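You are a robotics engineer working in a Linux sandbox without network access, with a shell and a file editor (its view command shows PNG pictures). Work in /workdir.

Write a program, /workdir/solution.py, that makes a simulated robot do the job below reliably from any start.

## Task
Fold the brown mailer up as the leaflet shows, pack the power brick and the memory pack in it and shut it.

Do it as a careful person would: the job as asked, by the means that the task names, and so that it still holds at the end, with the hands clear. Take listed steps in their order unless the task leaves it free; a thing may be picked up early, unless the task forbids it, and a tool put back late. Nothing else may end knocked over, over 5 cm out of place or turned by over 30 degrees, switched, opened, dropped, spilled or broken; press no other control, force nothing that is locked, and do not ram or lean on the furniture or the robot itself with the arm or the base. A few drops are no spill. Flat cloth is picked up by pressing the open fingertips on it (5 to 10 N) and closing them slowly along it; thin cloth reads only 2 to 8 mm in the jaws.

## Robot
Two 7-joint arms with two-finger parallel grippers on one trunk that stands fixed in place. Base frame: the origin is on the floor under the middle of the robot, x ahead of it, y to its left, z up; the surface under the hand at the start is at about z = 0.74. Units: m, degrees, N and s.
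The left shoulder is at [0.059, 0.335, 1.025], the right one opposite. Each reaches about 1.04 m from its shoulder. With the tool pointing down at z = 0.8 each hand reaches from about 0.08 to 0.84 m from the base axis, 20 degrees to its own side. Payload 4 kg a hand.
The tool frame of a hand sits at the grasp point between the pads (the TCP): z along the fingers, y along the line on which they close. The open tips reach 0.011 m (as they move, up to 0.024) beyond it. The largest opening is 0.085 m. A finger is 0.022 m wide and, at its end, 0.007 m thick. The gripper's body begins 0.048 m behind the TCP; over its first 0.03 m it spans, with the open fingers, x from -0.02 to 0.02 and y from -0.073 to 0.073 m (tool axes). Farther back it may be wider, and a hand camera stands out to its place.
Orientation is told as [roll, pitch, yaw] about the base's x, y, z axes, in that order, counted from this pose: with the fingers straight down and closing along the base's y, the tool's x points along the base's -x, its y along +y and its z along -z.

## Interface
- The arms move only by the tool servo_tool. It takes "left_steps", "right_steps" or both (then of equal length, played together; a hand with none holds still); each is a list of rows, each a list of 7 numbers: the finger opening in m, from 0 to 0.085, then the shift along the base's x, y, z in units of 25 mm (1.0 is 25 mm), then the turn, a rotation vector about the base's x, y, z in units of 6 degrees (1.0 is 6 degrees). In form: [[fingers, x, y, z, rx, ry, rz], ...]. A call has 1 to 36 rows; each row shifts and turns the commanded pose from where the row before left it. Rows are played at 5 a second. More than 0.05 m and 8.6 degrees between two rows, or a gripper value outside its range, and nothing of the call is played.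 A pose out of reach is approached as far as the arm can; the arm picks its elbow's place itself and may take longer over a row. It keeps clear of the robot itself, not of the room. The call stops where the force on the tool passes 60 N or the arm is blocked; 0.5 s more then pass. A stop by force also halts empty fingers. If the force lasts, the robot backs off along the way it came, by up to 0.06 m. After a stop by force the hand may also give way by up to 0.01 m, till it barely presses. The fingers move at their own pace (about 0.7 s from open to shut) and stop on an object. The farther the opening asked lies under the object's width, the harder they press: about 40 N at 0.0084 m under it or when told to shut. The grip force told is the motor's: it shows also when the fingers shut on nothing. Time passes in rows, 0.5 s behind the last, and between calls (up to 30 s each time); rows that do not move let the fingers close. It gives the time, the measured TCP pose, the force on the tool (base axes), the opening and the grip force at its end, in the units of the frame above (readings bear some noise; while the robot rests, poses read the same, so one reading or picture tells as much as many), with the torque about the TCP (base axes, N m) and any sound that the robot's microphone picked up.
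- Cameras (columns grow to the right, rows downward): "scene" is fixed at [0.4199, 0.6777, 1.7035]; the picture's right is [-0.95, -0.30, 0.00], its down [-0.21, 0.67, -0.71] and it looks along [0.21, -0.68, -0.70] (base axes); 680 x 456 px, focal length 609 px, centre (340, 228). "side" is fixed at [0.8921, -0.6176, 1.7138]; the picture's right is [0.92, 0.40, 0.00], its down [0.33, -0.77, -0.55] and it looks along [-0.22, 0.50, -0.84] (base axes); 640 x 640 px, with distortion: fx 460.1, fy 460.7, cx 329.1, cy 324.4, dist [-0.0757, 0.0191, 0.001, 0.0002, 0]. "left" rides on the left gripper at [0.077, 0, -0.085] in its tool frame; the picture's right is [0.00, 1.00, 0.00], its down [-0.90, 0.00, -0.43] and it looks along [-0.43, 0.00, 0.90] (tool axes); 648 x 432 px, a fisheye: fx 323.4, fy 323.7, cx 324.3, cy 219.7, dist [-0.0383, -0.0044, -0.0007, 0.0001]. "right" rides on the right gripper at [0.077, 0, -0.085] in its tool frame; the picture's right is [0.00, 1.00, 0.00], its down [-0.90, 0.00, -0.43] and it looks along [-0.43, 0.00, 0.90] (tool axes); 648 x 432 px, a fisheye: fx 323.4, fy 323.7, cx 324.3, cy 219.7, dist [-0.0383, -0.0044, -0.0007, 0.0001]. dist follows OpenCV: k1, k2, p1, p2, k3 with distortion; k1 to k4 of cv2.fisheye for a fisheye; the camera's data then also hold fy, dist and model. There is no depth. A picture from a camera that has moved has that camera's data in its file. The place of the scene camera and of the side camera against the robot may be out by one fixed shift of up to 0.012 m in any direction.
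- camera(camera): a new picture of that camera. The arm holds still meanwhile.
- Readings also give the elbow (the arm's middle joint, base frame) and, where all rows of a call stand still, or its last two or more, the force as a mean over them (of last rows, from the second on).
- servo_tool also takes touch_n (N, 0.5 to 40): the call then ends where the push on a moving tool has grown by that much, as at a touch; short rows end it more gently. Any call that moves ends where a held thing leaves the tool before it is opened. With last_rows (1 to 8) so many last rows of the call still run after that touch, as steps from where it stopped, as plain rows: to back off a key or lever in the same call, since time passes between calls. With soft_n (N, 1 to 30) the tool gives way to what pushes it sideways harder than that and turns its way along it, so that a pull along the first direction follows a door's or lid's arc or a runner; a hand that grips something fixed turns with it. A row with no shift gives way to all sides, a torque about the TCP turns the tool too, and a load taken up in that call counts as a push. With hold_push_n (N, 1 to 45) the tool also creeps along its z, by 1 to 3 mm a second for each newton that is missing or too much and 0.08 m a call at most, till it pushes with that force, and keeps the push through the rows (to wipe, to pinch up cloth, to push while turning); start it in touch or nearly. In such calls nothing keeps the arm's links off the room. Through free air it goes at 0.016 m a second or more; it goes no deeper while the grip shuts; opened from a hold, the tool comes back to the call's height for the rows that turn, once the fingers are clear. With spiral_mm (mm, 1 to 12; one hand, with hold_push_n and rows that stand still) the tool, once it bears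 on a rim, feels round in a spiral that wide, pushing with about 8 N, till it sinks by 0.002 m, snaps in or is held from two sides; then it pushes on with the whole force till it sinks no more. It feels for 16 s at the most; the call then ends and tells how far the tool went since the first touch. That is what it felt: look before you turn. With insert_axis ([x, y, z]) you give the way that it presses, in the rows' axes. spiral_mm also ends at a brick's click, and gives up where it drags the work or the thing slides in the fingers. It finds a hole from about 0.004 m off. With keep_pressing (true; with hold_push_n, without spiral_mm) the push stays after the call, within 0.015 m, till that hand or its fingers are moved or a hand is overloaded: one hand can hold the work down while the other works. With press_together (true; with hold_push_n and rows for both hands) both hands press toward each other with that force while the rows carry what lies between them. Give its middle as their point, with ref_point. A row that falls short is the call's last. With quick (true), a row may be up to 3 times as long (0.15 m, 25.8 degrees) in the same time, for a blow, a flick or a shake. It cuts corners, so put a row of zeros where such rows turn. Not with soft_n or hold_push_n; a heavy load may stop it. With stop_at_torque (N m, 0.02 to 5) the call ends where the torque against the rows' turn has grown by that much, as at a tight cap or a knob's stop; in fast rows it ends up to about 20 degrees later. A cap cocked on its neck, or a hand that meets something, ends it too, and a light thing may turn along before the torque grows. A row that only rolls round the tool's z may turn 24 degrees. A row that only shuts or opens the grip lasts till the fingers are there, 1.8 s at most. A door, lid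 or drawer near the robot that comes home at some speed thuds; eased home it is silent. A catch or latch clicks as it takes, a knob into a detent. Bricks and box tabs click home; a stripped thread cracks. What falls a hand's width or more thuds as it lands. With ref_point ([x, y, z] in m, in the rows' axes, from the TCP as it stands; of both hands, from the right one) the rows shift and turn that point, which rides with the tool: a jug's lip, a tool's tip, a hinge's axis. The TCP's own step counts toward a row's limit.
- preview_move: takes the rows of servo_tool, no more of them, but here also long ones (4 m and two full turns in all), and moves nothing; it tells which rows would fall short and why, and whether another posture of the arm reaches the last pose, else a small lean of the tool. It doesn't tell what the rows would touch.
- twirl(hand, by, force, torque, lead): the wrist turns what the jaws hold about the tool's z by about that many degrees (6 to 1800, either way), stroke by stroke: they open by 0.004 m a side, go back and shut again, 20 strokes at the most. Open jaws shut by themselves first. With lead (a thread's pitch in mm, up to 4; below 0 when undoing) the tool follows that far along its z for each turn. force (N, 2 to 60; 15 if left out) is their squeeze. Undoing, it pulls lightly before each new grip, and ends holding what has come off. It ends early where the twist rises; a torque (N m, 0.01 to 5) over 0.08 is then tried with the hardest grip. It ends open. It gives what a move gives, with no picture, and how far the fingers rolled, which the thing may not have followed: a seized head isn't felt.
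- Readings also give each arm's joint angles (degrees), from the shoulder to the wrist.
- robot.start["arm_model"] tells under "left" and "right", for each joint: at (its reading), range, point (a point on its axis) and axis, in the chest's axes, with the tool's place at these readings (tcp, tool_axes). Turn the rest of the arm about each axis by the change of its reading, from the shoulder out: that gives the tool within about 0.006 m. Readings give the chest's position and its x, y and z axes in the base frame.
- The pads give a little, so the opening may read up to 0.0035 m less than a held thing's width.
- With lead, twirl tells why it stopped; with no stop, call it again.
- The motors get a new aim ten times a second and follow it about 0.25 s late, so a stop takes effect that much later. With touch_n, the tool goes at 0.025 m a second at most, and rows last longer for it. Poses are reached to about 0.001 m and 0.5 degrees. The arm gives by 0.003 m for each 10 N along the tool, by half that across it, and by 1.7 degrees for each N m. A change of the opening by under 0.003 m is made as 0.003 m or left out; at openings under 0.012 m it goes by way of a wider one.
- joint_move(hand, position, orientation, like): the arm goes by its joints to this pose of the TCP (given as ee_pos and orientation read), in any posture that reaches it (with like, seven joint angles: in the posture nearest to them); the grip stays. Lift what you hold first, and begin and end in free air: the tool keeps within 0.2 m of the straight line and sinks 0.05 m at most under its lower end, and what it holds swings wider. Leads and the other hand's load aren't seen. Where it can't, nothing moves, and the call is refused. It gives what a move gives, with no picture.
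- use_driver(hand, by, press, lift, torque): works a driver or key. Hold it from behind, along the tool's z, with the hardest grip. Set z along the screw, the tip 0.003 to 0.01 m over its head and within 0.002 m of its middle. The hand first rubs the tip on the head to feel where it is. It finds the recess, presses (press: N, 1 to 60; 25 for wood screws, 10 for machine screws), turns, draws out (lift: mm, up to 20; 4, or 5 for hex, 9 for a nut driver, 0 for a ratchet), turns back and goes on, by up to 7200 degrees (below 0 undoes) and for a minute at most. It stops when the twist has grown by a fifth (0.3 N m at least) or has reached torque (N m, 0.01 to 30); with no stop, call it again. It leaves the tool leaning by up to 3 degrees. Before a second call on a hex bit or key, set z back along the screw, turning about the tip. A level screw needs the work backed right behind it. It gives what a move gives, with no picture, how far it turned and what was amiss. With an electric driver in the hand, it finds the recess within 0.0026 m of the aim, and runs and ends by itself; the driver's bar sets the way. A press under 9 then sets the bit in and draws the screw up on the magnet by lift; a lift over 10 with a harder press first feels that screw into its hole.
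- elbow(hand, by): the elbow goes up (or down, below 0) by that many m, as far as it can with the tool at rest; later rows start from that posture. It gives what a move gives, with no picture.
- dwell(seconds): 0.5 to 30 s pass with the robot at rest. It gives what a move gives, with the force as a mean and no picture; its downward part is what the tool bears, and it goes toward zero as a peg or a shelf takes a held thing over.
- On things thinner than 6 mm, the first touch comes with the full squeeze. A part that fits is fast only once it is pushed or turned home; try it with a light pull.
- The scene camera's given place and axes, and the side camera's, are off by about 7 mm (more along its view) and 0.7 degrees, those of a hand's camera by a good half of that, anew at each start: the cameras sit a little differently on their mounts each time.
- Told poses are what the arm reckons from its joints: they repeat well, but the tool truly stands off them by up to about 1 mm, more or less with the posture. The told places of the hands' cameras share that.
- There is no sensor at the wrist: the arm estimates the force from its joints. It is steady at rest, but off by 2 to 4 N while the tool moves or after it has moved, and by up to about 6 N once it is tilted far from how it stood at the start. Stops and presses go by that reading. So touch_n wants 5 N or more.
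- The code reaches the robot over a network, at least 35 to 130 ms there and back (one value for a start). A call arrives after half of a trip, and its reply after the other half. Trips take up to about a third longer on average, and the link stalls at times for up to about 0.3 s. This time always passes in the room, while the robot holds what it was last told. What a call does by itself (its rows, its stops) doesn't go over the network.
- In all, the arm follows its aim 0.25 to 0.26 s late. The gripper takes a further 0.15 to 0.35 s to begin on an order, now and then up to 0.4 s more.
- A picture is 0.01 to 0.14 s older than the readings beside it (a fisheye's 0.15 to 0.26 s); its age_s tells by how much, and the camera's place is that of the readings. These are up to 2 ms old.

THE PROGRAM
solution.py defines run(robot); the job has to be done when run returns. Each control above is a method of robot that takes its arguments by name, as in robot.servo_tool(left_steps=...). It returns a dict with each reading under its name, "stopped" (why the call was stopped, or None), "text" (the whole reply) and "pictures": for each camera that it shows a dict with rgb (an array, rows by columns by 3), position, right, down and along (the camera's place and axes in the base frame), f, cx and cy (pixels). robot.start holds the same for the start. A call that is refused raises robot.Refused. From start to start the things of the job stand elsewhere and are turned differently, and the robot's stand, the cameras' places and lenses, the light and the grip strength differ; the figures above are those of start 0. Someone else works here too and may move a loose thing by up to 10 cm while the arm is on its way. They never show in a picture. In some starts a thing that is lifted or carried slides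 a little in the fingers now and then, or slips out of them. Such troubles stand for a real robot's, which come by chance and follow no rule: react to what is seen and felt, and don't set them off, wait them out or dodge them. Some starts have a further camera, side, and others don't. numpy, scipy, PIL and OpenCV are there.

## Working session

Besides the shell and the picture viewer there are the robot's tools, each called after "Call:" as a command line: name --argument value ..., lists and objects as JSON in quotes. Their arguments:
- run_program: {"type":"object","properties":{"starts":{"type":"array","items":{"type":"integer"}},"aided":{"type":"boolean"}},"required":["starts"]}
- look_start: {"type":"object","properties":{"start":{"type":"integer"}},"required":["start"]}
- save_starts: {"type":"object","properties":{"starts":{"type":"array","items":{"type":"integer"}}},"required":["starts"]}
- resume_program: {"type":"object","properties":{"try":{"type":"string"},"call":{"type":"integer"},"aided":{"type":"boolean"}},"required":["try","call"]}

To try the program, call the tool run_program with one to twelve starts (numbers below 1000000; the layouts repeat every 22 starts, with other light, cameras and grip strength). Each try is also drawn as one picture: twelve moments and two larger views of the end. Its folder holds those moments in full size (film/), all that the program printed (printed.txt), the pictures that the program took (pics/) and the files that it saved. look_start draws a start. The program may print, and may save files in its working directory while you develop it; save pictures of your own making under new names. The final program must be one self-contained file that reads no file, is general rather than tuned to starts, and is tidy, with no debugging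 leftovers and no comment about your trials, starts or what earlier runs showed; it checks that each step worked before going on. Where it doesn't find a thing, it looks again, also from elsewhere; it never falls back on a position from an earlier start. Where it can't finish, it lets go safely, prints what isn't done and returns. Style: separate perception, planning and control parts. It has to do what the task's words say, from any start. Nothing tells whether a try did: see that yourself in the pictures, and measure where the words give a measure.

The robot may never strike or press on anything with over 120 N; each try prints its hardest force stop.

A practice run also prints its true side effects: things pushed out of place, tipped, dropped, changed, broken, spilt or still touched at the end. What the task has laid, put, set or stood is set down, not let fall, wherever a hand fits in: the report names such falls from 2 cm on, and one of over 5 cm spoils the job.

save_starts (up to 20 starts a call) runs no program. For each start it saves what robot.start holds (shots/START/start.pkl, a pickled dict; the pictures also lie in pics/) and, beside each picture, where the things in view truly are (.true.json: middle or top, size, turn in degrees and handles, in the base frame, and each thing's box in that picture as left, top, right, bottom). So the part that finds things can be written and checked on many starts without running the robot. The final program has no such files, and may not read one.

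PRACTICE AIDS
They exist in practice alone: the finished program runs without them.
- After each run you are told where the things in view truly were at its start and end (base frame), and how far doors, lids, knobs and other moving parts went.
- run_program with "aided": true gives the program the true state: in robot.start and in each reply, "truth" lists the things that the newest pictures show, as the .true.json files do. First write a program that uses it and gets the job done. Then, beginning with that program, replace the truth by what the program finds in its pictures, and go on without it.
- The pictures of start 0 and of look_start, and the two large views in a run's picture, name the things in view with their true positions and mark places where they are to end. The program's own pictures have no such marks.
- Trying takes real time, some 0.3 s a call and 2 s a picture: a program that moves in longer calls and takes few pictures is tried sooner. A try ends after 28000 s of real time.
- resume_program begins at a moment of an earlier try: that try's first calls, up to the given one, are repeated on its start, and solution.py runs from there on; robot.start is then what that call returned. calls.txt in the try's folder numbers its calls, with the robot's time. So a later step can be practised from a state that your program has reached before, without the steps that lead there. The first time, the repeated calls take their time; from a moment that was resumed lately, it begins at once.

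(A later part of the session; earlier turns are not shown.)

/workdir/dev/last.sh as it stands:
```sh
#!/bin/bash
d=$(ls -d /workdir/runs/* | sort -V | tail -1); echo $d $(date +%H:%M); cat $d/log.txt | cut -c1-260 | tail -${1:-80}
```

Call:
run_program --starts '[0]' --aided true

```text
start 0: the program ran to its end; ended at 48 s after 25 calls; force stops 0; side effects: mailer is still touched; picture: runs/015_start0/film.png
truly, at the start (base frame, m): brown mailer middle [0.594, -0.115, 0.741], turned -87.0 degrees; power brick middle [0.768, 0.203, 0.752], turned 158.0 degrees; brown mailer inside top [0.598, -0.114, 0.743], turned -87.0 degrees; memory pack middle [0.815, -0.488, 0.749], turned 138.0 degrees; brown mailer right inner wall middle [0.604, -0.326, 0.741], turned to 0.0 degrees (shut 90.0, open 0.0); brown mailer right wall top middle [0.602, -0.289, 0.741], turned to 0.0 degrees (shut 90.0, open 0.0); brown mailer right front ear middle [0.506, -0.246, 0.741], turned to -0.0 degrees (shut 90.0, open 0.0); brown mailer right outer wall middle [0.6, -0.252, 0.741], turned to 0.0 degrees (shut 90.0, open 0.0); brown mailer right back ear middle [0.694, -0.238, 0.741], turned to 0.0 degrees (shut 90.0, open 0.0); brown mailer front wall middle [0.499, -0.119, 0.741], turned to 0.0 degrees (shut 90.0, open 0.0); brown mailer right lid wing middle [0.789, -0.223, 0.741], turned to 0.0 degrees (shut 90.0, open 0.0)
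truly, at the end (base frame, m): brown mailer middle [0.622, -0.063, 0.741], turned -90.0 degrees; power brick middle [0.768, 0.203, 0.752], turned 158.0 degrees; brown mailer inside top [0.626, -0.063, 0.743], turned -90.0 degrees; memory pack middle [0.815, -0.488, 0.749], turned 138.0 degrees; brown mailer left outer wall middle [0.621, 0.075, 0.741], turned to 0.0 degrees (shut 90.0, open 0.0); brown mailer front wall middle [0.526, -0.063, 0.742], turned to 0.4 degrees (shut 90.0, open 0.0); brown mailer left front ear middle [0.527, 0.064, 0.742], turned to 0.6 degrees (shut 90.0, open 0.0); brown mailer left wall top middle [0.621, 0.112, 0.742], turned to 0.0 degrees (shut 90.0, open 0.0); brown mailer back wall middle [0.717, -0.062, 0.742], turned to 0.0 degrees (shut 90.0, open 0.0); brown mailer left back ear middle [0.715, 0.065, 0.742], turned to 0.8 degrees (shut 90.0, open 0.0); brown mailer left inner wall middle [0.621, 0.149, 0.742], turned to -0.0 degrees (shut 90.0, open 0.0); brown mailer right outer wall middle [0.623, -0.2, 0.742], turned to 0.3 degrees (shut 90.0, open 0.0); brown mailer right front ear middle [0.528, -0.191, 0.742], turned to 0.6 degrees (shut 90.0, open 0.0); brown mailer lid middle [0.811, -0.062, 0.742], turned to -0.0 degrees (shut 90.0, open 0.0); brown mailer left lid wing middle [0.811, 0.056, 0.742], turned to 0.2 degrees (shut 90.0, open 0.0); brown mailer right back ear middle [0.717, -0.19, 0.742], turned to 0.5 degrees (shut 90.0, open 0.0)
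truly, parts that move: brown mailer right inner wall turns from 90 (shut) to 0 (open) degrees: 0 at the start, 0 to 0 on the way, -0 at the end; brown mailer right wall top turns from 90 (shut) to 0 (open) degrees: 0 at the start, -0.1 to 0 on the way, -0.1 at the end; brown mailer right front ear turns from 90 (shut) to 0 (open) degrees: -0 at the start, -0 to 0.7 on the way, 0.6 at the end; brown mailer right outer wall turns from 90 (shut) to 0 (open) degrees: 0 at the start, 0 to 0.7 on the way, 0.3 at the end; brown mailer right back ear turns from 90 (shut) to 0 (open) degrees: 0 at the start, 0 to 0.5 on the way, 0.5 at the end; brown mailer front wall turns from 90 (shut) to 0 (open) degrees: 0 at the start, 0 to 0.4 on the way, 0.4 at the end; brown mailer right lid wing turns from 90 (shut) to 0 (open) degrees: 0 at the start, 0 to 0 on the way, 0 at the end; brown mailer back wall turns from 90 (shut) to 0 (open) degrees: -0 at the start, -0 to -0 on the way, 0 at the end
```

```bash
cd /workdir; dev/last.sh
```

```text
/workdir/runs/015_start0 00:38
[3] 10s above: L(-0.3,-0.3,26.5) f(2,-0,-1) g60 M(0,0,1;-87,0) 
[4] 11s 19: L(0.3,0.0,21.6) f(1,-1,3) g61 M(0,0,1;-87,0) 
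[5] 12s 15: L(0.8,0.4,21.4) f(-0,-2,8) g61 M(0,0,1;-87,0) 
[6] 14s 10: L(0.9,0.4,21.3) f(-2,-4,13) g62 M(0,0,1;-87,0) 
[7] 15s 5: L(1.3,0.5,20.9) f(-4,-7,20) g62 M(0,0,1;-87,0) 
[8] 16s 0: L(1.5,0.4,20.7) f(-4,-8,26) g63 M(0,0,1;-87,0) 
[9] 19s drag -X slow: L(-39.4,2.7,19.6) f(10,-0,21) g63 M(-16,3,1;-88,0) 
[10] 21s drag -X fast: L(-89.8,3.9,20.0) f(9,-1,22) g62 M(-47,4,1;-89,0) 
[11] 23s drag +Y: L(-96.7,40.4,9.6) f(3,-2,12) g65 M(-55,27,1;-90,0) 
[12] 25s turn 20: L(-99.1,42.2,6.5) f(1,-0,7) g66 M(-55,27,1;-90,0) 
[13] 28s turn back: L(-98.1,41.9,6.5) f(3,-1,6) g65 M(-55,27,1;-90,0) 
   !  stopped in row 2 (left hand): the held thing left the tool; the commanded pose is now the measured one
[18] 36s closed 0: L(-99.8,20.6,26.7) f(-2,-6,16) g0 M(-56,26,1;-90,0) 
[19] 38s drag: L(-99.6,-12.8,26.7) f(0,6,13) g0 M(-55,7,1;-89,0) 
[20] 40s drag back: L(-97.1,19.2,26.6) f(1,-8,14) g0 M(-54,28,1;-90,0) 
[23] 44s closed 25: L(-109.9,21.6,28.6) f(-2,-3,15) g0 M(-54,31,1;-90,0) 
[24] 46s drag: L(-110.4,-11.3,28.9) f(2,6,11) g0 M(-53,12,1;-89,0) 
[25] 48s drag back: L(-107.6,19.3,28.8) f(-0,-7,14) g0 M(-50,31,1;-90,0) 
```

```bash
cd /workdir; ls; ls runs; cat dev/lib.py; cat solution.py
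```

```text
dev
pics
runs
shots
solution.py
start0
view
003_start0
004_start0
005_start0
006_start0
007_start0
008_start0
009_start0
010_start0
011_start0
012_start0
013_start0
014_start0
015_start0
"""Development helpers (experiments only)."""
import numpy as np, pickle, json, os
from scipy.spatial.transform import Rotation as Rot
R0=np.diag([-1.,1.,-1.])
HANDS=('left','right')
def rpy(r,p,y): return Rot.from_euler('xyz',[r,p,y],degrees=True).as_matrix()@R0
def to_rpy(R): return Rot.from_matrix(R@R0).as_euler('xyz',degrees=True)
def rot(axis,deg):
    a=np.asarray(axis,float); return Rot.from_rotvec(a/np.linalg.norm(a)*deg,degrees=True).as_matrix()
def tip(g): return 0.011+np.sqrt(0.0575**2-(0.037-(0.0427-g/2))**2)-0.044
class Chain:
    def __init__(s,m,chest):
        s.at=np.radians(m['at']); s.rng=np.radians(m['range']); s.pt=np.array(m['point'])+chest; s.ax=np.array(m['axis']); s.ax/=np.linalg.norm(s.ax,axis=1)[:,None]
        s.tcp=np.array(m['tcp'])+chest; s.R=np.array(m['tool_axes']).T
    def fk(s,q,full=False):
        R=np.eye(3); t=np.zeros(3); P=[];A=[]
        for i in range(7):
            a=s.ax[i]; d=q[i]-s.at[i]; K=np.array([[0,-a[2],a[1]],[a[2],0,-a[0]],[-a[1],a[0],0]])
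            Ri=np.eye(3)+np.sin(d)*K+(1-np.cos(d))*K@K
            P.append(R@s.pt[i]+t); A.append(R@a)
            t=R@(s.pt[i]-Ri@s.pt[i])+t; R=R@Ri
        p=R@s.tcp+t
        return (p,R@s.R,np.array(P),np.array(A))
    def ik(s,p,R,q0,it=60):
        q=np.array(q0,float)
        for _ in range(it):
            pp,RR,P,A=s.fk(q)
            e=np.r_[p-pp,0.3*Rot.from_matrix(R@RR.T).as_rotvec()]
            if np.linalg.norm(e)<1e-4: break
            J=np.vstack([np.cross(A,pp-P).T,0.3*A.T])
            w=np.ones(7)
            for _ in range(3):
                dq=w*((J*w).T@np.linalg.solve((J*w)@(J*w).T+1e-4*np.eye(6),e))
                bad=((q+dq>s.rng[:,1])&(dq>0)|(q+dq<s.rng[:,0])&(dq<0))&(w>0.01)
                if not bad.any(): break
                w[bad]=0.0
            q=np.clip(q+dq*min(1,0.3/(np.abs(dq).max()+1e-9)),s.rng[:,0],s.rng[:,1])
        return q,np.linalg.norm(e)
_log=open('log.txt','w') if '/runs/' in os.getcwd() else None
def print(*a):
    import builtins; builtins.print(*a,file=_log,flush=True)
class Rig:
    def __init__(s,robot):
        s.strict=True; s.r=robot; s.last=robot.start; s.n=0
        if 'left_ee_pos' not in s.last: s.last=robot.dwell(seconds=0.5)
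        s.cmd={}; s.g={}
        for h in HANDS: s.sync(h); s.g[h]=min(0.085,max(0.0,s.last[h+'_gripper_width']))
        s.truth={}; s.upd(s.last)
    def upd(s,r):
        for t in r.get('truth',[]) or []: s.truth[t['name'].replace('brown mailer ','')]=dict(t,n=s.n)
    def meas(s,h): return np.array(s.last[h+'_ee_pos']),rpy(*s.last[h+'_orientation'])
    def sync(s,h): s.cmd[h]=s.meas(h)
    def force(s,h): return np.array(s.last[h+'_contact_force'])
    def note(s,r,tag=''):
        s.n+=1; s.upd(r)
        if 'left_ee_pos' in r: s.last=r
        known=('mean force','still pressing','ee_pos','orientation','contact_force','torque','gripper_','joint angles','elbow','chest','t:')
        for l in r['text'].split('\n'):
            if not any(k in l.split(':')[0]+':' for k in known) and 'allow a turn' not in l and l!='taken': print('   !',tag,l[:110] if 'stopped' in l else l[:250])
        return r
    def move(s,left=None,right=None,v=0.03,w=7,hold=0,**kw):
        """left/right: lists of (p,R,g) way points (equal length if both)."""
        r=s._move(left,right,v,w,hold,**kw)
        if r['stopped'] and 'held thing left' in r['stopped']: r=s._move(left and left[-1:],right and right[-1:],v,w,hold,**kw)
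        return r
    def _move(s,left,right,v,w,hold,**kw):
        paths={h:p for h,p in (('left',left),('right',right)) if p}
        rows={h:[] for h in paths}; cur={h:(*s.cmd[h],s.g[h]) for h in paths}
        for i in range(max(map(len,paths.values()))):
            seg={}
            for h,P in paths.items():
                p,R,g=P[min(i,len(P)-1)]
                p=cur[h][0] if p is None else np.array(p,float); R=cur[h][1] if R is None else R; g=cur[h][2] if g is None else g
                seg[h]=(p-cur[h][0],Rot.from_matrix(R@cur[h][1].T).as_rotvec(degrees=True),g); cur[h]=(p,R,g)
            n=int(max(max(1,np.ceil(np.linalg.norm(d)/v-1e-6),np.ceil(np.linalg.norm(a)/w-1e-6)) for d,a,g in seg.values()))
            for h,(d,a,g) in seg.items(): rows[h]+=[[float(g),*map(float,d/n/0.025),*map(float,a/n/6)]]*n
        for h in paths: rows[h]+=[[float(cur[h][2]),0,0,0,0,0,0]]*hold
        N=len(next(iter(rows.values())))
        for a in range(0,N,36):
            r=s.note(s.r.servo_tool(**{h+'_steps':rows[h][a:a+36] for h in rows},**kw))
            short=any('out of reach' in k for k in r)
            if short and s.strict: raise RuntimeError('short')
            if r['stopped'] or short: break
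        for h in paths:
            s.g[h]=cur[h][2]
            if r['stopped'] or short or 'hold_push_n' in kw or 'soft_n' in kw: s.sync(h)
            else: s.cmd[h]=cur[h][:2]
        return r
    def jmove(s,h,p,R,like=None):
        kw={} if like is None else {'like':[float(x) for x in like]}
        r=s.note(s.r.joint_move(hand=h,position=[float(x) for x in p],orientation=[float(x) for x in to_rpy(R)],**kw)); s.cmd[h]=(np.array(p),R); return r
    def dwell(s,t): return s.note(s.r.dwell(seconds=t))
    def pic(s,*cams):
        out=[s.note(s.r.camera(camera=c))['pictures'][c] for c in cams]
        return out
    def angles(s,fresh=4):
        ab=lambda n:''.join(w[0] for w in n.split()).upper() if ' ' in n else n
        return ' '.join(f"{ab(n)}={t['now']:.0f}" for n,t in sorted(s.truth.items()) if 'now' in t and t['n']>s.n-fresh)
    def frame(s):
        m=s.truth['brown mailer']; c=np.array(m['centre'],float); c[2]=0.74
        return c,rot([0,0,1],m['yaw'])
    def show(s,tag,F=None,hands=HANDS,only=None):
        o=f"[{s.n}] {s.last['t']:.0f}s {tag}:"
        J=lambda v,k=1:','.join(f'{x:.{k}f}' for x in v)
        for h in hands:
            p,R=s.meas(h); f=s.force(h)
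            if F is not None: p=F[1].T@(p-F[0]); f=F[1].T@f
            o+=f" {h[0].upper()}({J(p*1000)}) f({J(f,0)}) g{s.last[h+'_gripper_width']*1000:.0f}"
        m=s.truth.get('brown mailer')
        ab=lambda n:''.join(w[0] for w in n.split()).upper() if ' ' in n else n
        a=' '.join(f"{ab(n)}={t['now']:.0f}" for n,t in sorted(s.truth.items()) if 'now' in t and t['n']==s.n and abs(t['now'])>1.5)
        if m and F is not None: o+=f" M({J(F[1].T@(np.array(m['centre'])-F[0])*1000,0)};{m['yaw']:.0f},{m.get('tilt')})"
        print(o,a)

PIV={'right inner wall':(178.3,0),'right wall top':(171.3,0),'right outer wall':(103.3,0),'front wall':(0,-61.4),'back wall':(0,61.4),'left outer wall':(-103.3,0),'brown mailer':(0,0)}
class Box:
    """Box frame in mm."""
    def __init__(s,x,y,yaw,z=0.74): s.c=np.array([x,y,z]); s.yaw=yaw; s.R=rot([0,0,1],yaw)
    def __getitem__(s,i): return (s.c,s.R)[i]
    def W(s,*p): return s.c+s.R@np.array(p,float).ravel()/1000
    def att(s,head,lean=0,toward=None):
        t=np.radians(head if toward is None else toward)
        return s.R@rot([-np.sin(t),np.cos(t),0],lean)@rot([0,0,1],head+180)@R0
def true_box(g):
    m=g.truth['brown mailer']; A=[(0,0)];B=[m['centre'][:2]]
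    for n,p in PIV.items():
        t=g.truth.get(n)
        if t and 'pivot' in t and t['n']==m['n'] and abs(p[0])<110: A.append(p);B.append(t['pivot'][:2])
    A=np.array(A)/1000;B=np.array(B); yaw=m['yaw']
    if len(A)>=4:
        a=A-A.mean(0);b=B-B.mean(0); y2=np.degrees(np.arctan2(np.sum(a[:,0]*b[:,1]-a[:,1]*b[:,0]),np.sum(a*b)))
        yaw+=np.clip((y2-yaw+180)%360-180,-0.5,0.5)
    c=B.mean(0)-rot([0,0,1],yaw)[:2,:2]@A.mean(0)
    return Box(c[0],c[1],yaw)
def exact(g,h,p,R,w=None,tol=0.0007):
    g.move(**{h:[(p,R,w)]},hold=1)
    for _ in range(2):
        e=g.meas(h)[0]-p; a=np.degrees(np.linalg.norm(Rot.from_matrix(g.meas(h)[1]@R.T).as_rotvec()))
        if np.linalg.norm(e)<tol and a<0.7: break
        g.sync(h); g.move(**{h:[(p,R,w)]},hold=1)
import sys; sys.path.insert(0,'/workdir/dev')
from lib import *
from lib import print
def run(robot):
    g=Rig(robot); F=true_box(g); W=F.W
    S=lambda t:g.show(t,F,['left'])
    R=F.att(180)
    g.move(left=[(W(-100,0,200),R,0.06),(W(0,0,60),F.att(90),0.06)]); R=F.att(90)
    exact(g,'left',W(0,0,26),R); S('above')
    for d in (19,15,10,5,0):
        g.move(left=[(W(0,0,d),R,None)],v=0.005,hold=2); S(d)
    g.move(left=[(W(-50,0,0),R,None)],v=0.005,hold=2); S('drag -X slow')
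    g.move(left=[(W(-100,0,0),R,None)],v=0.025,hold=2); S('drag -X fast')
    g.move(left=[(W(-100,40,0),R,None)],v=0.01,hold=2); S('drag +Y')
    g.move(left=[(W(-100,40,0),F.att(110),None)],v=0.01,w=3,hold=2); S('turn 20')
    g.move(left=[(W(-100,40,0),F.att(90),None)],v=0.01,w=3,hold=2); S('turn back')
    for lean in (0,25):
        g.move(left=[(W(-100,40,40),None,None)])
        R=F.att(180,lean,180); tp=lambda x,y,z:W(x,y,z)-R@[0,0,0.0242]
        exact(g,'left',tp(-100,20,20),R,0.0)
        g.move(left=[(tp(-100,20,-8+11*np.sin(np.radians(lean))),R,None)],v=0.005,hold=2); S(f'closed {lean}')
        g.move(left=[(tp(-100,-20,-8+11*np.sin(np.radians(lean))),R,None)],v=0.01,hold=2); S('drag')
        g.move(left=[(tp(-100,20,-8+11*np.sin(np.radians(lean))),R,None)],v=0.01,hold=2); S('drag back')
```

```bash
cd /workdir; cat dev/cam.py; cat dev/mont.py; cat dev/last.sh; cat dev/geo.py; ls shots/0 shots/0/pics; cat shots/0/pics/000_scene.true.json | head -c 5000
```

```text
import numpy as np, cv2, json, pickle
from PIL import Image
def load(path):
    d=json.load(open(path.replace('.png','.json')))
    for k in ('position','right','down','along'): d[k]=np.array(d[k],float)
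    d['rgb']=np.array(Image.open(path).convert('RGB'))
    return d
def project(c,P):
    P=np.asarray(P,float); sh=P.shape[:-1]; P=P.reshape(-1,3)-c['position']
    x=P@c['right']; y=P@c['down']; z=P@c['along']
    f=c['f']; fy=c.get('fy',f); m=c.get('model')
    if m=='fisheye':
        r=np.hypot(x,y); th=np.arctan2(r,z); k=c['dist']
        td=th*(1+k[0]*th**2+k[1]*th**4+k[2]*th**6+k[3]*th**8)
        s=td/np.maximum(r,1e-9); u=x*s; v=y*s
    else:
        z=np.maximum(z,1e-6); u=x/z; v=y/z
        if m is not None:
            k1,k2,p1,p2,k3=c['dist']; r2=u*u+v*v; g=1+k1*r2+k2*r2**2+k3*r2**3
            u,v=u*g+2*p1*u*v+p2*(r2+2*u*u), v*g+p1*(r2+2*v*v)+2*p2*u*v
    return np.stack([c['cx']+f*u,c['cy']+fy*v],-1).reshape(*sh,2)
def rectify(c,origin,eu,ev,nu,nv):
    U,V=np.meshgrid(np.arange(nu),np.arange(nv))
    P=np.asarray(origin)+U[...,None]*np.asarray(eu)+V[...,None]*np.asarray(ev)
    uv=project(c,P).astype(np.float32)
    return cv2.remap(c['rgb'],uv[...,0],uv[...,1],cv2.INTER_CUBIC)
import sys,glob,re
from PIL import Image
# mont.py [run] N : montage of the last N pictures
runs=sorted(glob.glob('/workdir/runs/*'),key=lambda p:int(p.split('/')[-1].split('_')[0]))
a=sys.argv[1:]
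d=runs[-1]
if a and a[0].startswith('r'): d=glob.glob('/workdir/runs/%03d_*'%int(a[0][1:]))[0]; a=a[1:]
fs=sorted(glob.glob(d+'/pics/*.png'),key=lambda p:int(p.split('/')[-1].split('_')[0]))
sel=fs[-int(a[0]):] if len(a)==1 else [fs[int(i)] for i in a]
print([f.split('/')[-1] for f in sel])
if not sel: sys.exit()
n=len(sel); c=1 if n==1 else 2 if n<=4 else 3; r=(n+c-1)//c
M=Image.new('RGB',(c*648,r*440))
for i,f in enumerate(sel):
    im=Image.open(f)
    if 'side' in f or 'scene' in f:
        sys.path.insert(0,'/workdir/dev'); import cam,numpy as np,os
        cc=cam.load(f); P=[float(x) for x in os.environ.get('AT','0.6,-0.11,0.8').split(',')]
        u,v=cam.project(cc,P); k=cc['f']/np.linalg.norm(cc['position']-P)*0.3
        im=im.crop((int(u-k),int(v-k*0.68),int(u+k),int(v+k*0.68))).resize((648,440),Image.BICUBIC)
    M.paste(im,((i%c)*648,(i//c)*440))
M.save('/workdir/view/a.png')
#!/bin/bash
d=$(ls -d /workdir/runs/* | sort -V | tail -1); echo $d $(date +%H:%M); cat $d/log.txt | cut -c1-260 | tail -${1:-80}
import json,glob,numpy as np,collections
acc=collections.defaultdict(lambda: collections.defaultdict(list))
for s in range(40):
    th={}
    for f in glob.glob(f'shots/{s}/pics/*.true.json'):
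        for t in json.load(open(f))['things']: th[t['name']]=t
    m=th['brown mailer']; c=np.array(m['centre']); 
    a=np.radians(m['yaw'])
    # refine yaw with pivots
    ex=np.array([np.cos(a),np.sin(a),0]); ey=np.array([-np.sin(a),np.cos(a),0])
    for n,t in th.items():
        if 'mailer' not in n: continue
        for k in ('centre','pivot','top','handles','axis'):
            if k in t:
                p=np.array(t[k]).reshape(-1,3)[0]-(c if k!='axis' else 0)
                acc[n][k].append([p@ex,p@ey,p[2]])
        if 'shut_open' in t: acc[n]['so'].append(t['shut_open'])
for n,d in acc.items():
    print(n,{k:(np.round(np.mean(v,0)*(1000 if k not in('axis','so') else 1),1).tolist(),len(v)) for k,v in d.items()})
shots/0:
pics
start.pkl

shots/0/pics:
000_left.json
000_left.png
000_left.true.json
000_right.json
000_right.png
000_right.true.json
000_scene.json
000_scene.png
000_scene.true.json
000_side.json
000_side.png
000_side.true.json
{"time_s": 0.0, "things": [{"name": "brown mailer", "centre": [0.594, -0.115, 0.741], "size": [0.206, 0.123, 0.003], "yaw": -87.0, "tilt": 0, "foot_top_z": [0.74, 0.743], "box": [327, 243, 409, 330]}, {"name": "power brick", "centre": [0.768, 0.203, 0.752], "size": [0.096, 0.042, 0.024], "yaw": 158.0, "tilt": 0, "foot_top_z": [0.74, 0.764], "box": [199, 364, 254, 416]}, {"name": "brown mailer inside", "top": [0.598, -0.114, 0.743], "size": [0.162, 0.096], "yaw": -87.0}, {"name": "memory pack", "centre": [0.815, -0.488, 0.749], "size": [0.09, 0.052, 0.018], "yaw": 138.0, "tilt": 0, "foot_top_z": [0.74, 0.758], "box": [308, 138, 343, 169]}, {"name": "brown mailer right inner wall", "centre": [0.604, -0.326, 0.741], "handles": [[0.605, -0.352, 0.741]], "moves": "turns", "axis": [-1.0, -0.04, 0.0], "pivot": [0.602, -0.293, 0.741],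 "now": 0.0, "shut_open": [90.0, 0.0], "box": [362, 201, 417, 229]}, {"name": "brown mailer right wall top", "centre": [0.602, -0.289, 0.741], "moves": "turns", "axis": [-1.0, -0.04, 0.0], "pivot": [0.602, -0.286, 0.741], "now": 0.0, "shut_open": [90.0, 0.0], "box": [362, 220, 413, 231]}, {"name": "brown mailer right front ear", "centre": [0.506, -0.246, 0.741], "handles": [[0.511, -0.268, 0.741]], "moves": "turns", "axis": [-1.0, -0.04, 0.0], "pivot": [0.503, -0.219, 0.741], "now": -0.0, "shut_open": [90.0, 0.0], "box": [410, 237, 440, 260]}, {"name": "brown mailer right outer wall", "centre": [0.6, -0.252, 0.741], "moves": "turns", "axis": [-1.0, -0.04, 0.0], "pivot": [0.599, -0.218, 0.741], "now": 0.0, "shut_open": [90.0, 0.0], "box": [353, 221, 415, 253]}, {"name": "brown mailer right back ear", "centre": [0.694, -0.238, 0.741], "handles": [[0.691, -0.26, 0.741]], "moves": "turns", "axis": [-1.0, -0.04, 0.0], "pivot": [0.695, -0.21, 0.741], "now": 0.0, "shut_open": [90.0, 0.0], "box": [324, 222, 357, 243]}, {"name": "brown mailer front wall", "centre": [0.499, -0.119, 0.741], "moves": "turns", "axis": [-0.04, 1.0, 0.0], "pivot": [0.533, -0.117, 0.741], "now": 0.0, "shut_open": [90.0, 0.0], "box": [390, 255, 440, 337]}, {"name": "brown mailer right lid wing", "centre": [0.789, -0.223, 0.741], "handles": [[0.803, -0.248, 0.741]], "moves": "turns", "axis": [-1.0, -0.04, 0.0], "pivot": [0.786, -0.198, 0.741], "now": 0.0, "shut_open": [90.0, 0.0], "box": [273, 215, 321, 240]}]}
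```

View /workdir/start0/pics/000_scene.png

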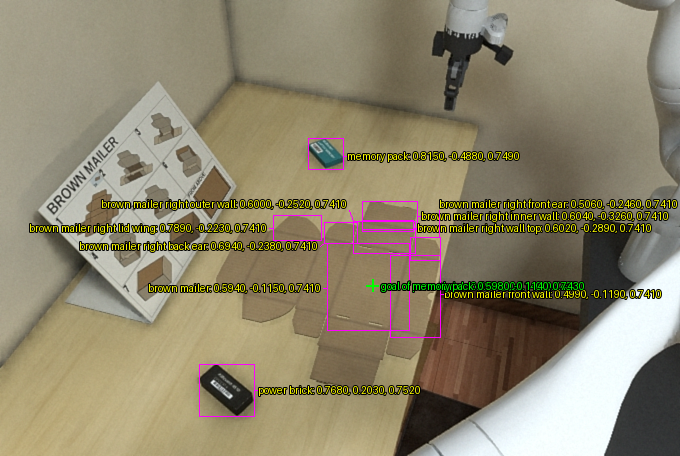

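View /workdir/start0/pics/000_side.png

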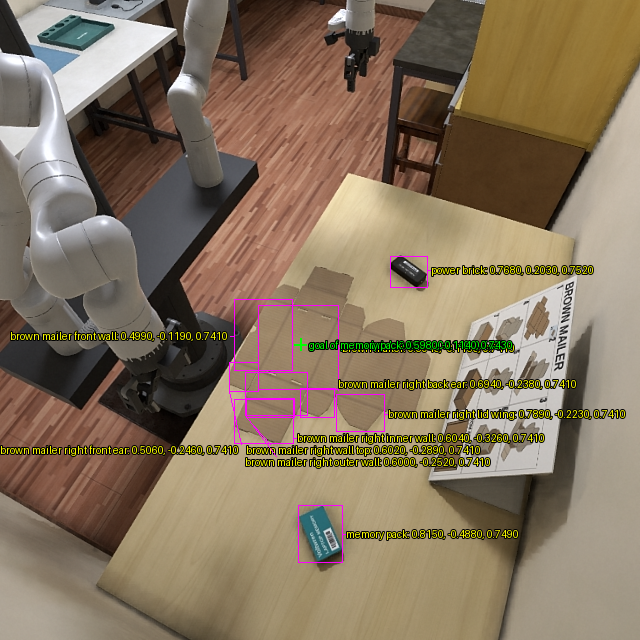

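```bash
cd /workdir; ls view; for r in 012 013 014; do echo == $r; cat runs/${r}_start0/log.txt | cut -c1-200 | tail -30; done; ls runs/014_start0; cat runs/014_start0/calls.txt | tail -40
```

```text
a.png
b.png
m_scene.png
m_side.png
top_all0.png
top_all1.png
== 012
   !  stopped in row 1 (left hand): the held thing left the tool; the commanded pose is now the measured one
[2] 22s press: L(-48.9,25.8,18.5) f(2,-1,8) g71 R(48.6,-151.7,51.5) f(-0,-0,2) g0 M(-0,-0,1;-87,0) 
[3] 24s drag: L(-47.2,58.8,18.2) f(2,-4,8) g71 R(48.6,-151.7,51.5) f(-0,-1,2) g0 M(-1,22,1;-89,0) 
[4] 26s lpress: L(-46.3,60.0,15.7) f(-4,-13,34) g76 R(48.7,-152.3,52.1) f(-0,-0,2) g0 M(-1,23,1;-89,0) 
[7] 33s --- 4 4: R(60.1,-71.1,14.0) f(-1,-2,2) g85 M(-1,24,1;-89,0) 
[8] 36s edge: R(60.7,-62.8,13.8) f(1,-7,1) g85 M(0,26,1;-88,0) 
[9] 37s 4 1.0: R(59.8,-59.7,18.4) f(-0,-1,-1) g85 M(0,26,1;-88,0) 
[10] 38s 8 1.0: R(59.5,-58.7,22.6) f(-1,-3,1) g85 M(0,26,1;-88,0) 
[11] 39s 12 1.0: R(59.9,-57.9,27.3) f(-1,-3,-1) g85 M(0,26,1;-88,0) 
[13] 42s --- 7 4: R(59.5,-67.8,14.1) f(-1,-1,2) g85 M(0,26,1;-88,0) 
[14] 45s edge: R(60.5,-59.9,13.3) f(2,-12,6) g86 M(-1,28,1;-87,0) 
[15] 46s 4 2.5: R(61.5,-58.8,15.6) f(2,-7,0) g85 M(-1,28,1;-87,0) FW=2
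[16] 47s 8 5.8: R(61.5,-58.7,19.6) f(2,-7,-1) g85 M(-1,29,1;-87,0) FW=6
[17] 48s 12 9.4: R(61.6,-57.7,24.1) f(2,-6,-3) g85 M(-1,29,1;-87,0) FW=9
[18] 50s 16 0.0: R(60.5,-53.2,30.1) f(-0,-0,-1) g85 M(-1,29,1;-87,0) 
== 013
   !  stopped in row 1 (left hand): the held thing left the tool; the commanded pose is now the measured one
[4] 26s press: L(-57.2,4.1,18.7) f(3,5,8) g71 R(48.9,-151.8,51.4) f(-0,-1,2) g0 M(-0,-3,1;-87,0) 
[5] 28s drag: L(-58.9,-30.7,18.4) f(1,4,8) g71 R(48.9,-151.7,51.5) f(-0,-1,2) g0 M(-1,-21,1;-86,0) 
[6] 30s lpress: L(-58.8,-30.0,17.2) f(-4,-1,25) g73 R(48.8,-152.0,51.7) f(-0,-1,3) g0 M(-1,-21,1;-86,0) 
   !  right hand out of reach, approached as far as the arm can: row 6 (row 6: joint 4 at its end (1 is at the shoulder); short by 0.007 m and 5.0 degrees)
[7] 32s under: R(58.6,-188.3,70.1) f(-1,2,2) g0 M(-1,-21,1;-86,0) 
[9] 37s 5 [-12.96, -0.4, 25.12]: R(59.3,-169.8,17.7) f(-0,-13,25) g0 M(-1,-21,1;-86,0) 
[11] 39s 10 [-10.85, 2.04, 12.04]: R(59.4,-169.2,18.2) f(-3,-11,12) g0 M(0,-21,1;-86,0) 
[13] 42s 20 [-2.52, 0.53, 0.6]: R(59.5,-162.2,26.6) f(-1,-3,1) g0 M(0,-21,1;-86,0) 
[15] 45s 30 [-0.31, -0.11, -0.52]: R(59.8,-157.0,36.7) f(0,-0,-1) g0 M(0,-21,1;-86,0) 
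[17] 47s 40 [-1.59, 0.37, 1.12]: R(59.8,-150.1,46.3) f(-0,-2,1) g0 M(0,-21,1;-86,0) 
[19] 50s 50 [-1.81, 0.54, -0.81]: R(60.1,-141.7,54.9) f(-1,-2,-1) g0 M(0,-21,1;-86,0) 
[21] 52s 50 [-0.53, 0.12, 0.6]: R(59.6,-141.2,55.5) f(-0,-0,1) g0 M(0,-21,1;-86,0) 
[23] 55s 60 [-2.2, 0.31, -0.16]: R(59.8,-133.8,61.7) f(-1,-2,-0) g0 M(0,-21,1;-86,0) 
[25] 58s 75 [-2.43, 1.21, 1.25]: R(59.4,-120.3,67.2) f(-1,-2,1) g0 M(0,-21,1;-86,0) 
[27] 60s 90 [-2.41, 0.36, 0.48]: R(60.2,-106.3,69.1) f(-0,-2,1) g0 M(0,-21,1;-86,0) 
[31] 63s 80 [0.6, 1.47, 0.79]: R(59.8,-115.9,68.5) f(-2,1,1) g0 M(0,-21,1;-86,0) 
[33] 66s 70 [0.92, 1.44, 0.88]: R(59.4,-124.9,65.7) f(-1,1,1) g0 M(0,-21,1;-86,0) 
[35] 68s 60 [0.46, 0.16, 1.98]: R(59.8,-133.6,61.4) f(-0,1,2) g0 M(0,-21,1;-86,0) 
[37] 71s 50 [-0.4, 1.89, 2.27]: R(59.8,-141.5,55.8) f(-2,-0,2) g0 M(0,-21,1;-86,0) 
[39] 73s 40 [1.44, 1.01, 3.46]: R(59.8,-148.3,48.7) f(-1,1,3) g0 M(0,-21,1;-86,0) 
[41] 77s 120 [-1.95, 2.35, 1.47]: R(60.0,-78.6,62.9) f(-2,-2,2) g0 M(0,-21,1;-86,0) 
[45] 80s 105 [1.37, -0.96, 2.24]: R(59.8,-92.3,68.2) f(1,1,2) g0 M(0,-21,1;-86,0) 
[47] 82s 90 [1.84, -0.23, 1.66]: R(60.0,-107.1,68.9) f(0,2,2) g0 M(0,-21,1;-86,0) 
[49] 85s 75 [-0.74, 0.22, 0.81]: R(59.6,-120.6,67.7) f(-0,-1,1) g0 M(0,-21,1;-86,0) 
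[51] 88s 60 [0.38, 1.91, 1.49]: R(59.8,-134.0,61.2) f(-2,0,1) g0 M(0,-21,1;-86,0) 
[53] 91s 45 [-0.33, 0.03, 1.3]: R(59.7,-145.0,52.4) f(0,-1,1) g0 M(0,-21,1;-86,0) 
[54] 111s 20s: R(59.7,-145.0,52.4) f(-0,-0,1) g0 M(0,-21,1;-86,0) 
== 014
[1] 33s under: R(39.9,-164.6,3.2) f(-1,-1,2) g0 M(-1,-21,1;-86,0) 
[2] 34s 5: R(40.1,-165.8,11.9) f(1,-2,-1) g0 M(-1,-21,1;-86,0) FW=3
[3] 36s 10: R(40.3,-165.5,17.2) f(0,-4,-0) g0 M(-1,-21,1;-86,0) FW=7
[4] 37s 20: R(40.7,-163.5,27.4) f(-0,-4,-3) g0 M(0,-21,1;-86,0) FW=15
[5] 39s 30: R(41.2,-159.0,38.9) f(2,-7,-2) g0 M(0,-21,1;-86,0) FW=25
[6] 40s 40: R(41.3,-153.0,49.1) f(0,-6,-2) g0 M(0,-20,1;-86,0) FW=35
[7] 42s 50: R(40.2,-143.2,58.0) f(-1,-7,0) g0 M(0,-20,1;-86,0) FW=47
[8] 43s 50: R(39.9,-140.4,59.8) f(1,-6,-1) g0 M(0,-20,1;-86,0) FW=50
[9] 45s 60: R(39.7,-132.2,64.8) f(-1,-7,-0) g0 M(0,-20,1;-86,0) FW=58
[10] 46s 75: R(39.5,-120.2,70.3) f(-1,-7,0) g0 M(0,-20,1;-86,0) FW=70
[11] 48s 90: R(42.1,-109.2,70.1) f(2,-10,1) g0 M(-1,-14,1;-83,0) FW=73
[14] 49s 80: R(41.4,-114.7,69.9) f(0,-3,-2) g0 M(-1,-14,1;-83,0) FW=68
[15] 51s 70: R(40.2,-122.5,69.3) f(-1,-2,-0) g0 M(-1,-14,1;-83,0) FW=62
[16] 52s 60: R(40.3,-131.1,64.9) f(0,-2,1) g0 M(-1,-14,1;-83,0) FW=54
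[17] 54s 50: R(40.1,-138.3,59.7) f(-0,-1,2) g0 M(-1,-14,1;-83,0) FW=46
[18] 55s 40: R(40.4,-145.6,52.0) f(-1,0,3) g0 M(-1,-14,1;-83,0) FW=37
[19] 58s 120: R(43.7,-83.1,63.5) f(2,-14,0) g0 M(-15,5,1;-70,0) FW=68
[22] 60s 105: R(42.9,-91.9,67.8) f(1,-3,-5) g0 M(-15,3,1;-71,0) FW=64
[23] 61s 90: R(40.5,-104.2,73.5) f(2,-2,1) g0 M(-15,3,1;-71,0) FW=58
[24] 63s 75: R(40.1,-117.7,71.1) f(-1,-0,2) g0 M(-15,3,1;-71,0) FW=38
[25] 64s 60: R(39.9,-131.0,65.1) f(-1,0,1) g0 M(-15,3,1;-71,0) FW=38
[26] 66s 45: R(40.3,-142.6,56.9) f(-2,1,1) g0 M(-15,3,1;-71,0) FW=38
[27] 87s 20s: R(40.3,-142.6,57.0) f(-1,1,1) g0 M(-14,3,1;-71,0) FW=37
calls.txt
film
film.png
log.txt
pics
printed.txt
solution.py
2 8.0 s servo_tool
3 9.7 s servo_tool
4 11.5 s servo_tool
5 14.3 s servo_tool
6 15.5 s servo_tool
7 16.5 s servo_tool
8 18.8 s servo_tool
9 19.7 s servo_tool
10 20.5 s servo_tool
11 23.3 s servo_tool
12 26.1 s servo_tool
13 28.5 s servo_tool
14 30.3 s servo_tool
15 32.7 s servo_tool
16 34.1 s servo_tool
17 35.5 s servo_tool
18 37.1 s servo_tool
19 38.8 s servo_tool
20 40.4 s servo_tool
21 42.0 s servo_tool
22 43.2 s servo_tool
23 44.6 s servo_tool
24 46.2 s servo_tool
25 47.8 s servo_tool
26 47.9 s camera
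27 48.0 s camera
28 49.4 s servo_tool
29 50.9 s servo_tool
30 52.3 s servo_tool
31 53.7 s servo_tool
32 55.1 s servo_tool
33 57.7 s servo_tool
34 57.8 s camera
35 57.9 s camera
36 59.5 s servo_tool
37 61.2 s servo_tool
38 62.8 s servo_tool
39 64.4 s servo_tool
40 66.0 s servo_tool
41 86.6 s dwell
```

```bash
cd /workdir; cat runs/014_start0/solution.py; cat runs/013_start0/solution.py | head -30; ls runs/*/pics | head -80 | tr '\n' ' '
```

```text
import sys; sys.path.insert(0,'/workdir/dev')
from lib import *
from lib import print
def run(robot):
    g=Rig(robot); F=(np.array([0.5955,-0.115,0.74]),rot([0,0,1],-87.4))
    W=lambda x,y,z: F[0]+F[1]@np.array([x,y,z])/1000
    O=lambda a: F[1]@rot([0,0,1],a+180)@R0
    S=lambda t:g.show(t,F,['right'])
    dy=(F[1].T@(np.array(g.truth['front wall']['pivot'])-F[0]))[1]*1000+61.4
    R=rot(F[1][:,0],25)@O(90)
    lead=lambda y,z: W(40,y+dy,z)-R@np.array([0.011,0,0.0242])
    g.move(right=[(lead(-140,30),R,0.0),(lead(-138,-14),R,None),(lead(-124,-14),R,None)],hold=2); S('under')
    def at(t,r=55):
        t=np.radians(t); return (lead(-61.4-r*np.cos(t)-1.4*np.sin(t),1.4+r*np.sin(t)-1.4*np.cos(t)),None,None)
    def ramp(t):
        t=np.radians(t); return (lead(-61.4-68*np.cos(t)+5,68*np.sin(t)-11),None,None)
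    for t in (5,10,20,30,40,50):
        g.move(right=[ramp(t)],v=0.005,hold=2); S(t)
    for t in (50,60,75,90):
        g.move(right=[at(t)],v=0.005,hold=2); S(t)
    g.pic('side','left')
    if g.truth['front wall']['now']<20: return
    for t in (80,70,60,50,40):
        g.move(right=[at(t)],v=0.005,hold=2); S(t)
    g.move(right=[at(t) for t in (50,60,70,80,90,100,110,120)],v=0.01,hold=2); S(120)
    g.pic('side','left')
    for t in (105,90,75,60,45):
        g.move(right=[at(t)],v=0.005,hold=2); S(t)
    g.dwell(20); S('20s')
import sys; sys.path.insert(0,'/workdir/dev')
from lib import *
from lib import print
def run(robot):
    g=Rig(robot); F=(np.array([0.5955,-0.115,0.74]),rot([0,0,1],-87.4))
    W=lambda x,y,z: F[0]+F[1]@np.array([x,y,z])/1000
    O=lambda a: F[1]@rot([0,0,1],a+180)@R0
    S=lambda t:g.show(t,F,['right'])
    g.move(left=[(W(-50,25,30),O(110),0.07)]); g.sync('left')
    g.move(left=[(W(-50,25,30),O(180),0.07)])
    g.move(left=[(W(-60,0,10),None,None)],v=0.004,hold=2); g.show('press',F)
    g.move(left=[(W(-60,-35,10),None,None)],v=0.005,hold=2); g.show('drag',F)
    g.move(left=[(None,None,None)],hold=5,hold_push_n=25,keep_pressing=True); g.show('lpress',F)
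    dy=(F[1].T@(np.array(g.truth['front wall']['pivot'])-F[0]))[1]*1000+61.4
    R=rot(F[1][:,0],35)@O(90)
    lead=lambda y,z: W(60,y+dy,z)-R@np.array([0.011,0,0.0242])
    g.move(right=[(lead(-150,60),R,0.0),(lead(-145,-12),R,None),(lead(-125,-12),R,None)],hold=2); S('under')
    def at(t,r=55):
        t=np.radians(t); return (lead(-61.4-r*np.cos(t)-1.4*np.sin(t),1.4+r*np.sin(t)-1.4*np.cos(t)),None,None)
    def ramp(t):
        t=np.radians(t); return (lead(-61.4-68*np.cos(t)+7,68*np.sin(t)-10),None,None)
    for t in (5,10,20,30,40,50):
        g.move(right=[ramp(t)],v=0.005,hold=2); g.dwell(0.5); S(f'{t} {g.last["right_mean force"]}')
    for t in (50,60,75,90):
        g.move(right=[at(t)],v=0.005,hold=2); g.dwell(0.5); S(f'{t} {g.last["right_mean force"]}')
    g.pic('side','left')
    for t in (80,70,60,50,40):
        g.move(right=[at(t)],v=0.005,hold=2); g.dwell(0.5); S(f'{t} {g.last["right_mean force"]}')
    g.move(right=[at(t) for t in (50,60,70,80,90,100,110,120)],v=0.01,hold=2); g.dwell(0.5); S(f'120 {g.last["right_mean force"]}')
    g.pic('side','left')
runs/003_start0/pics: 000_left.json 000_left.png 000_right.json 000_right.png 000_scene.json 000_scene.png 000_side.json 000_side.png 002_right.json 002_right.png 005_right.json 005_right.png 007_right.json 007_right.png 009_right.json 009_right.png 011_right.json 011_right.png 014_right.json 014_right.png 016_right.json 016_right.png 019_right.json 019_right.png 022_right.json 022_right.png 024_right.json 024_right.png 026_right.json 026_right.png 028_right.json 028_right.png 031_right.json 031_right.png 033_right.json 033_right.png  runs/004_start0/pics: 000_left.json 000_left.png 000_right.json 000_right.png 000_scene.json 000_scene.png 000_side.json 000_side.png 013_right.json 013_right.png 014_side.json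 014_side.png 017_right.json 017_right.png 018_side.json 018_side.png 021_side.json 021_side.png 023_side.json 023_side.png 025_side.json 025_side.png 028_side.json 028_side.png 030_side.json 030_side.png 032_side.json 032_side.png 033_right.json 033_right.png 034_left.json 034_left.png 035_scene.json 035_scene.png  runs/005_start0/pics: 000_left.json 000_left.png 000_right.json 000_right.png 000_scene.json 
```

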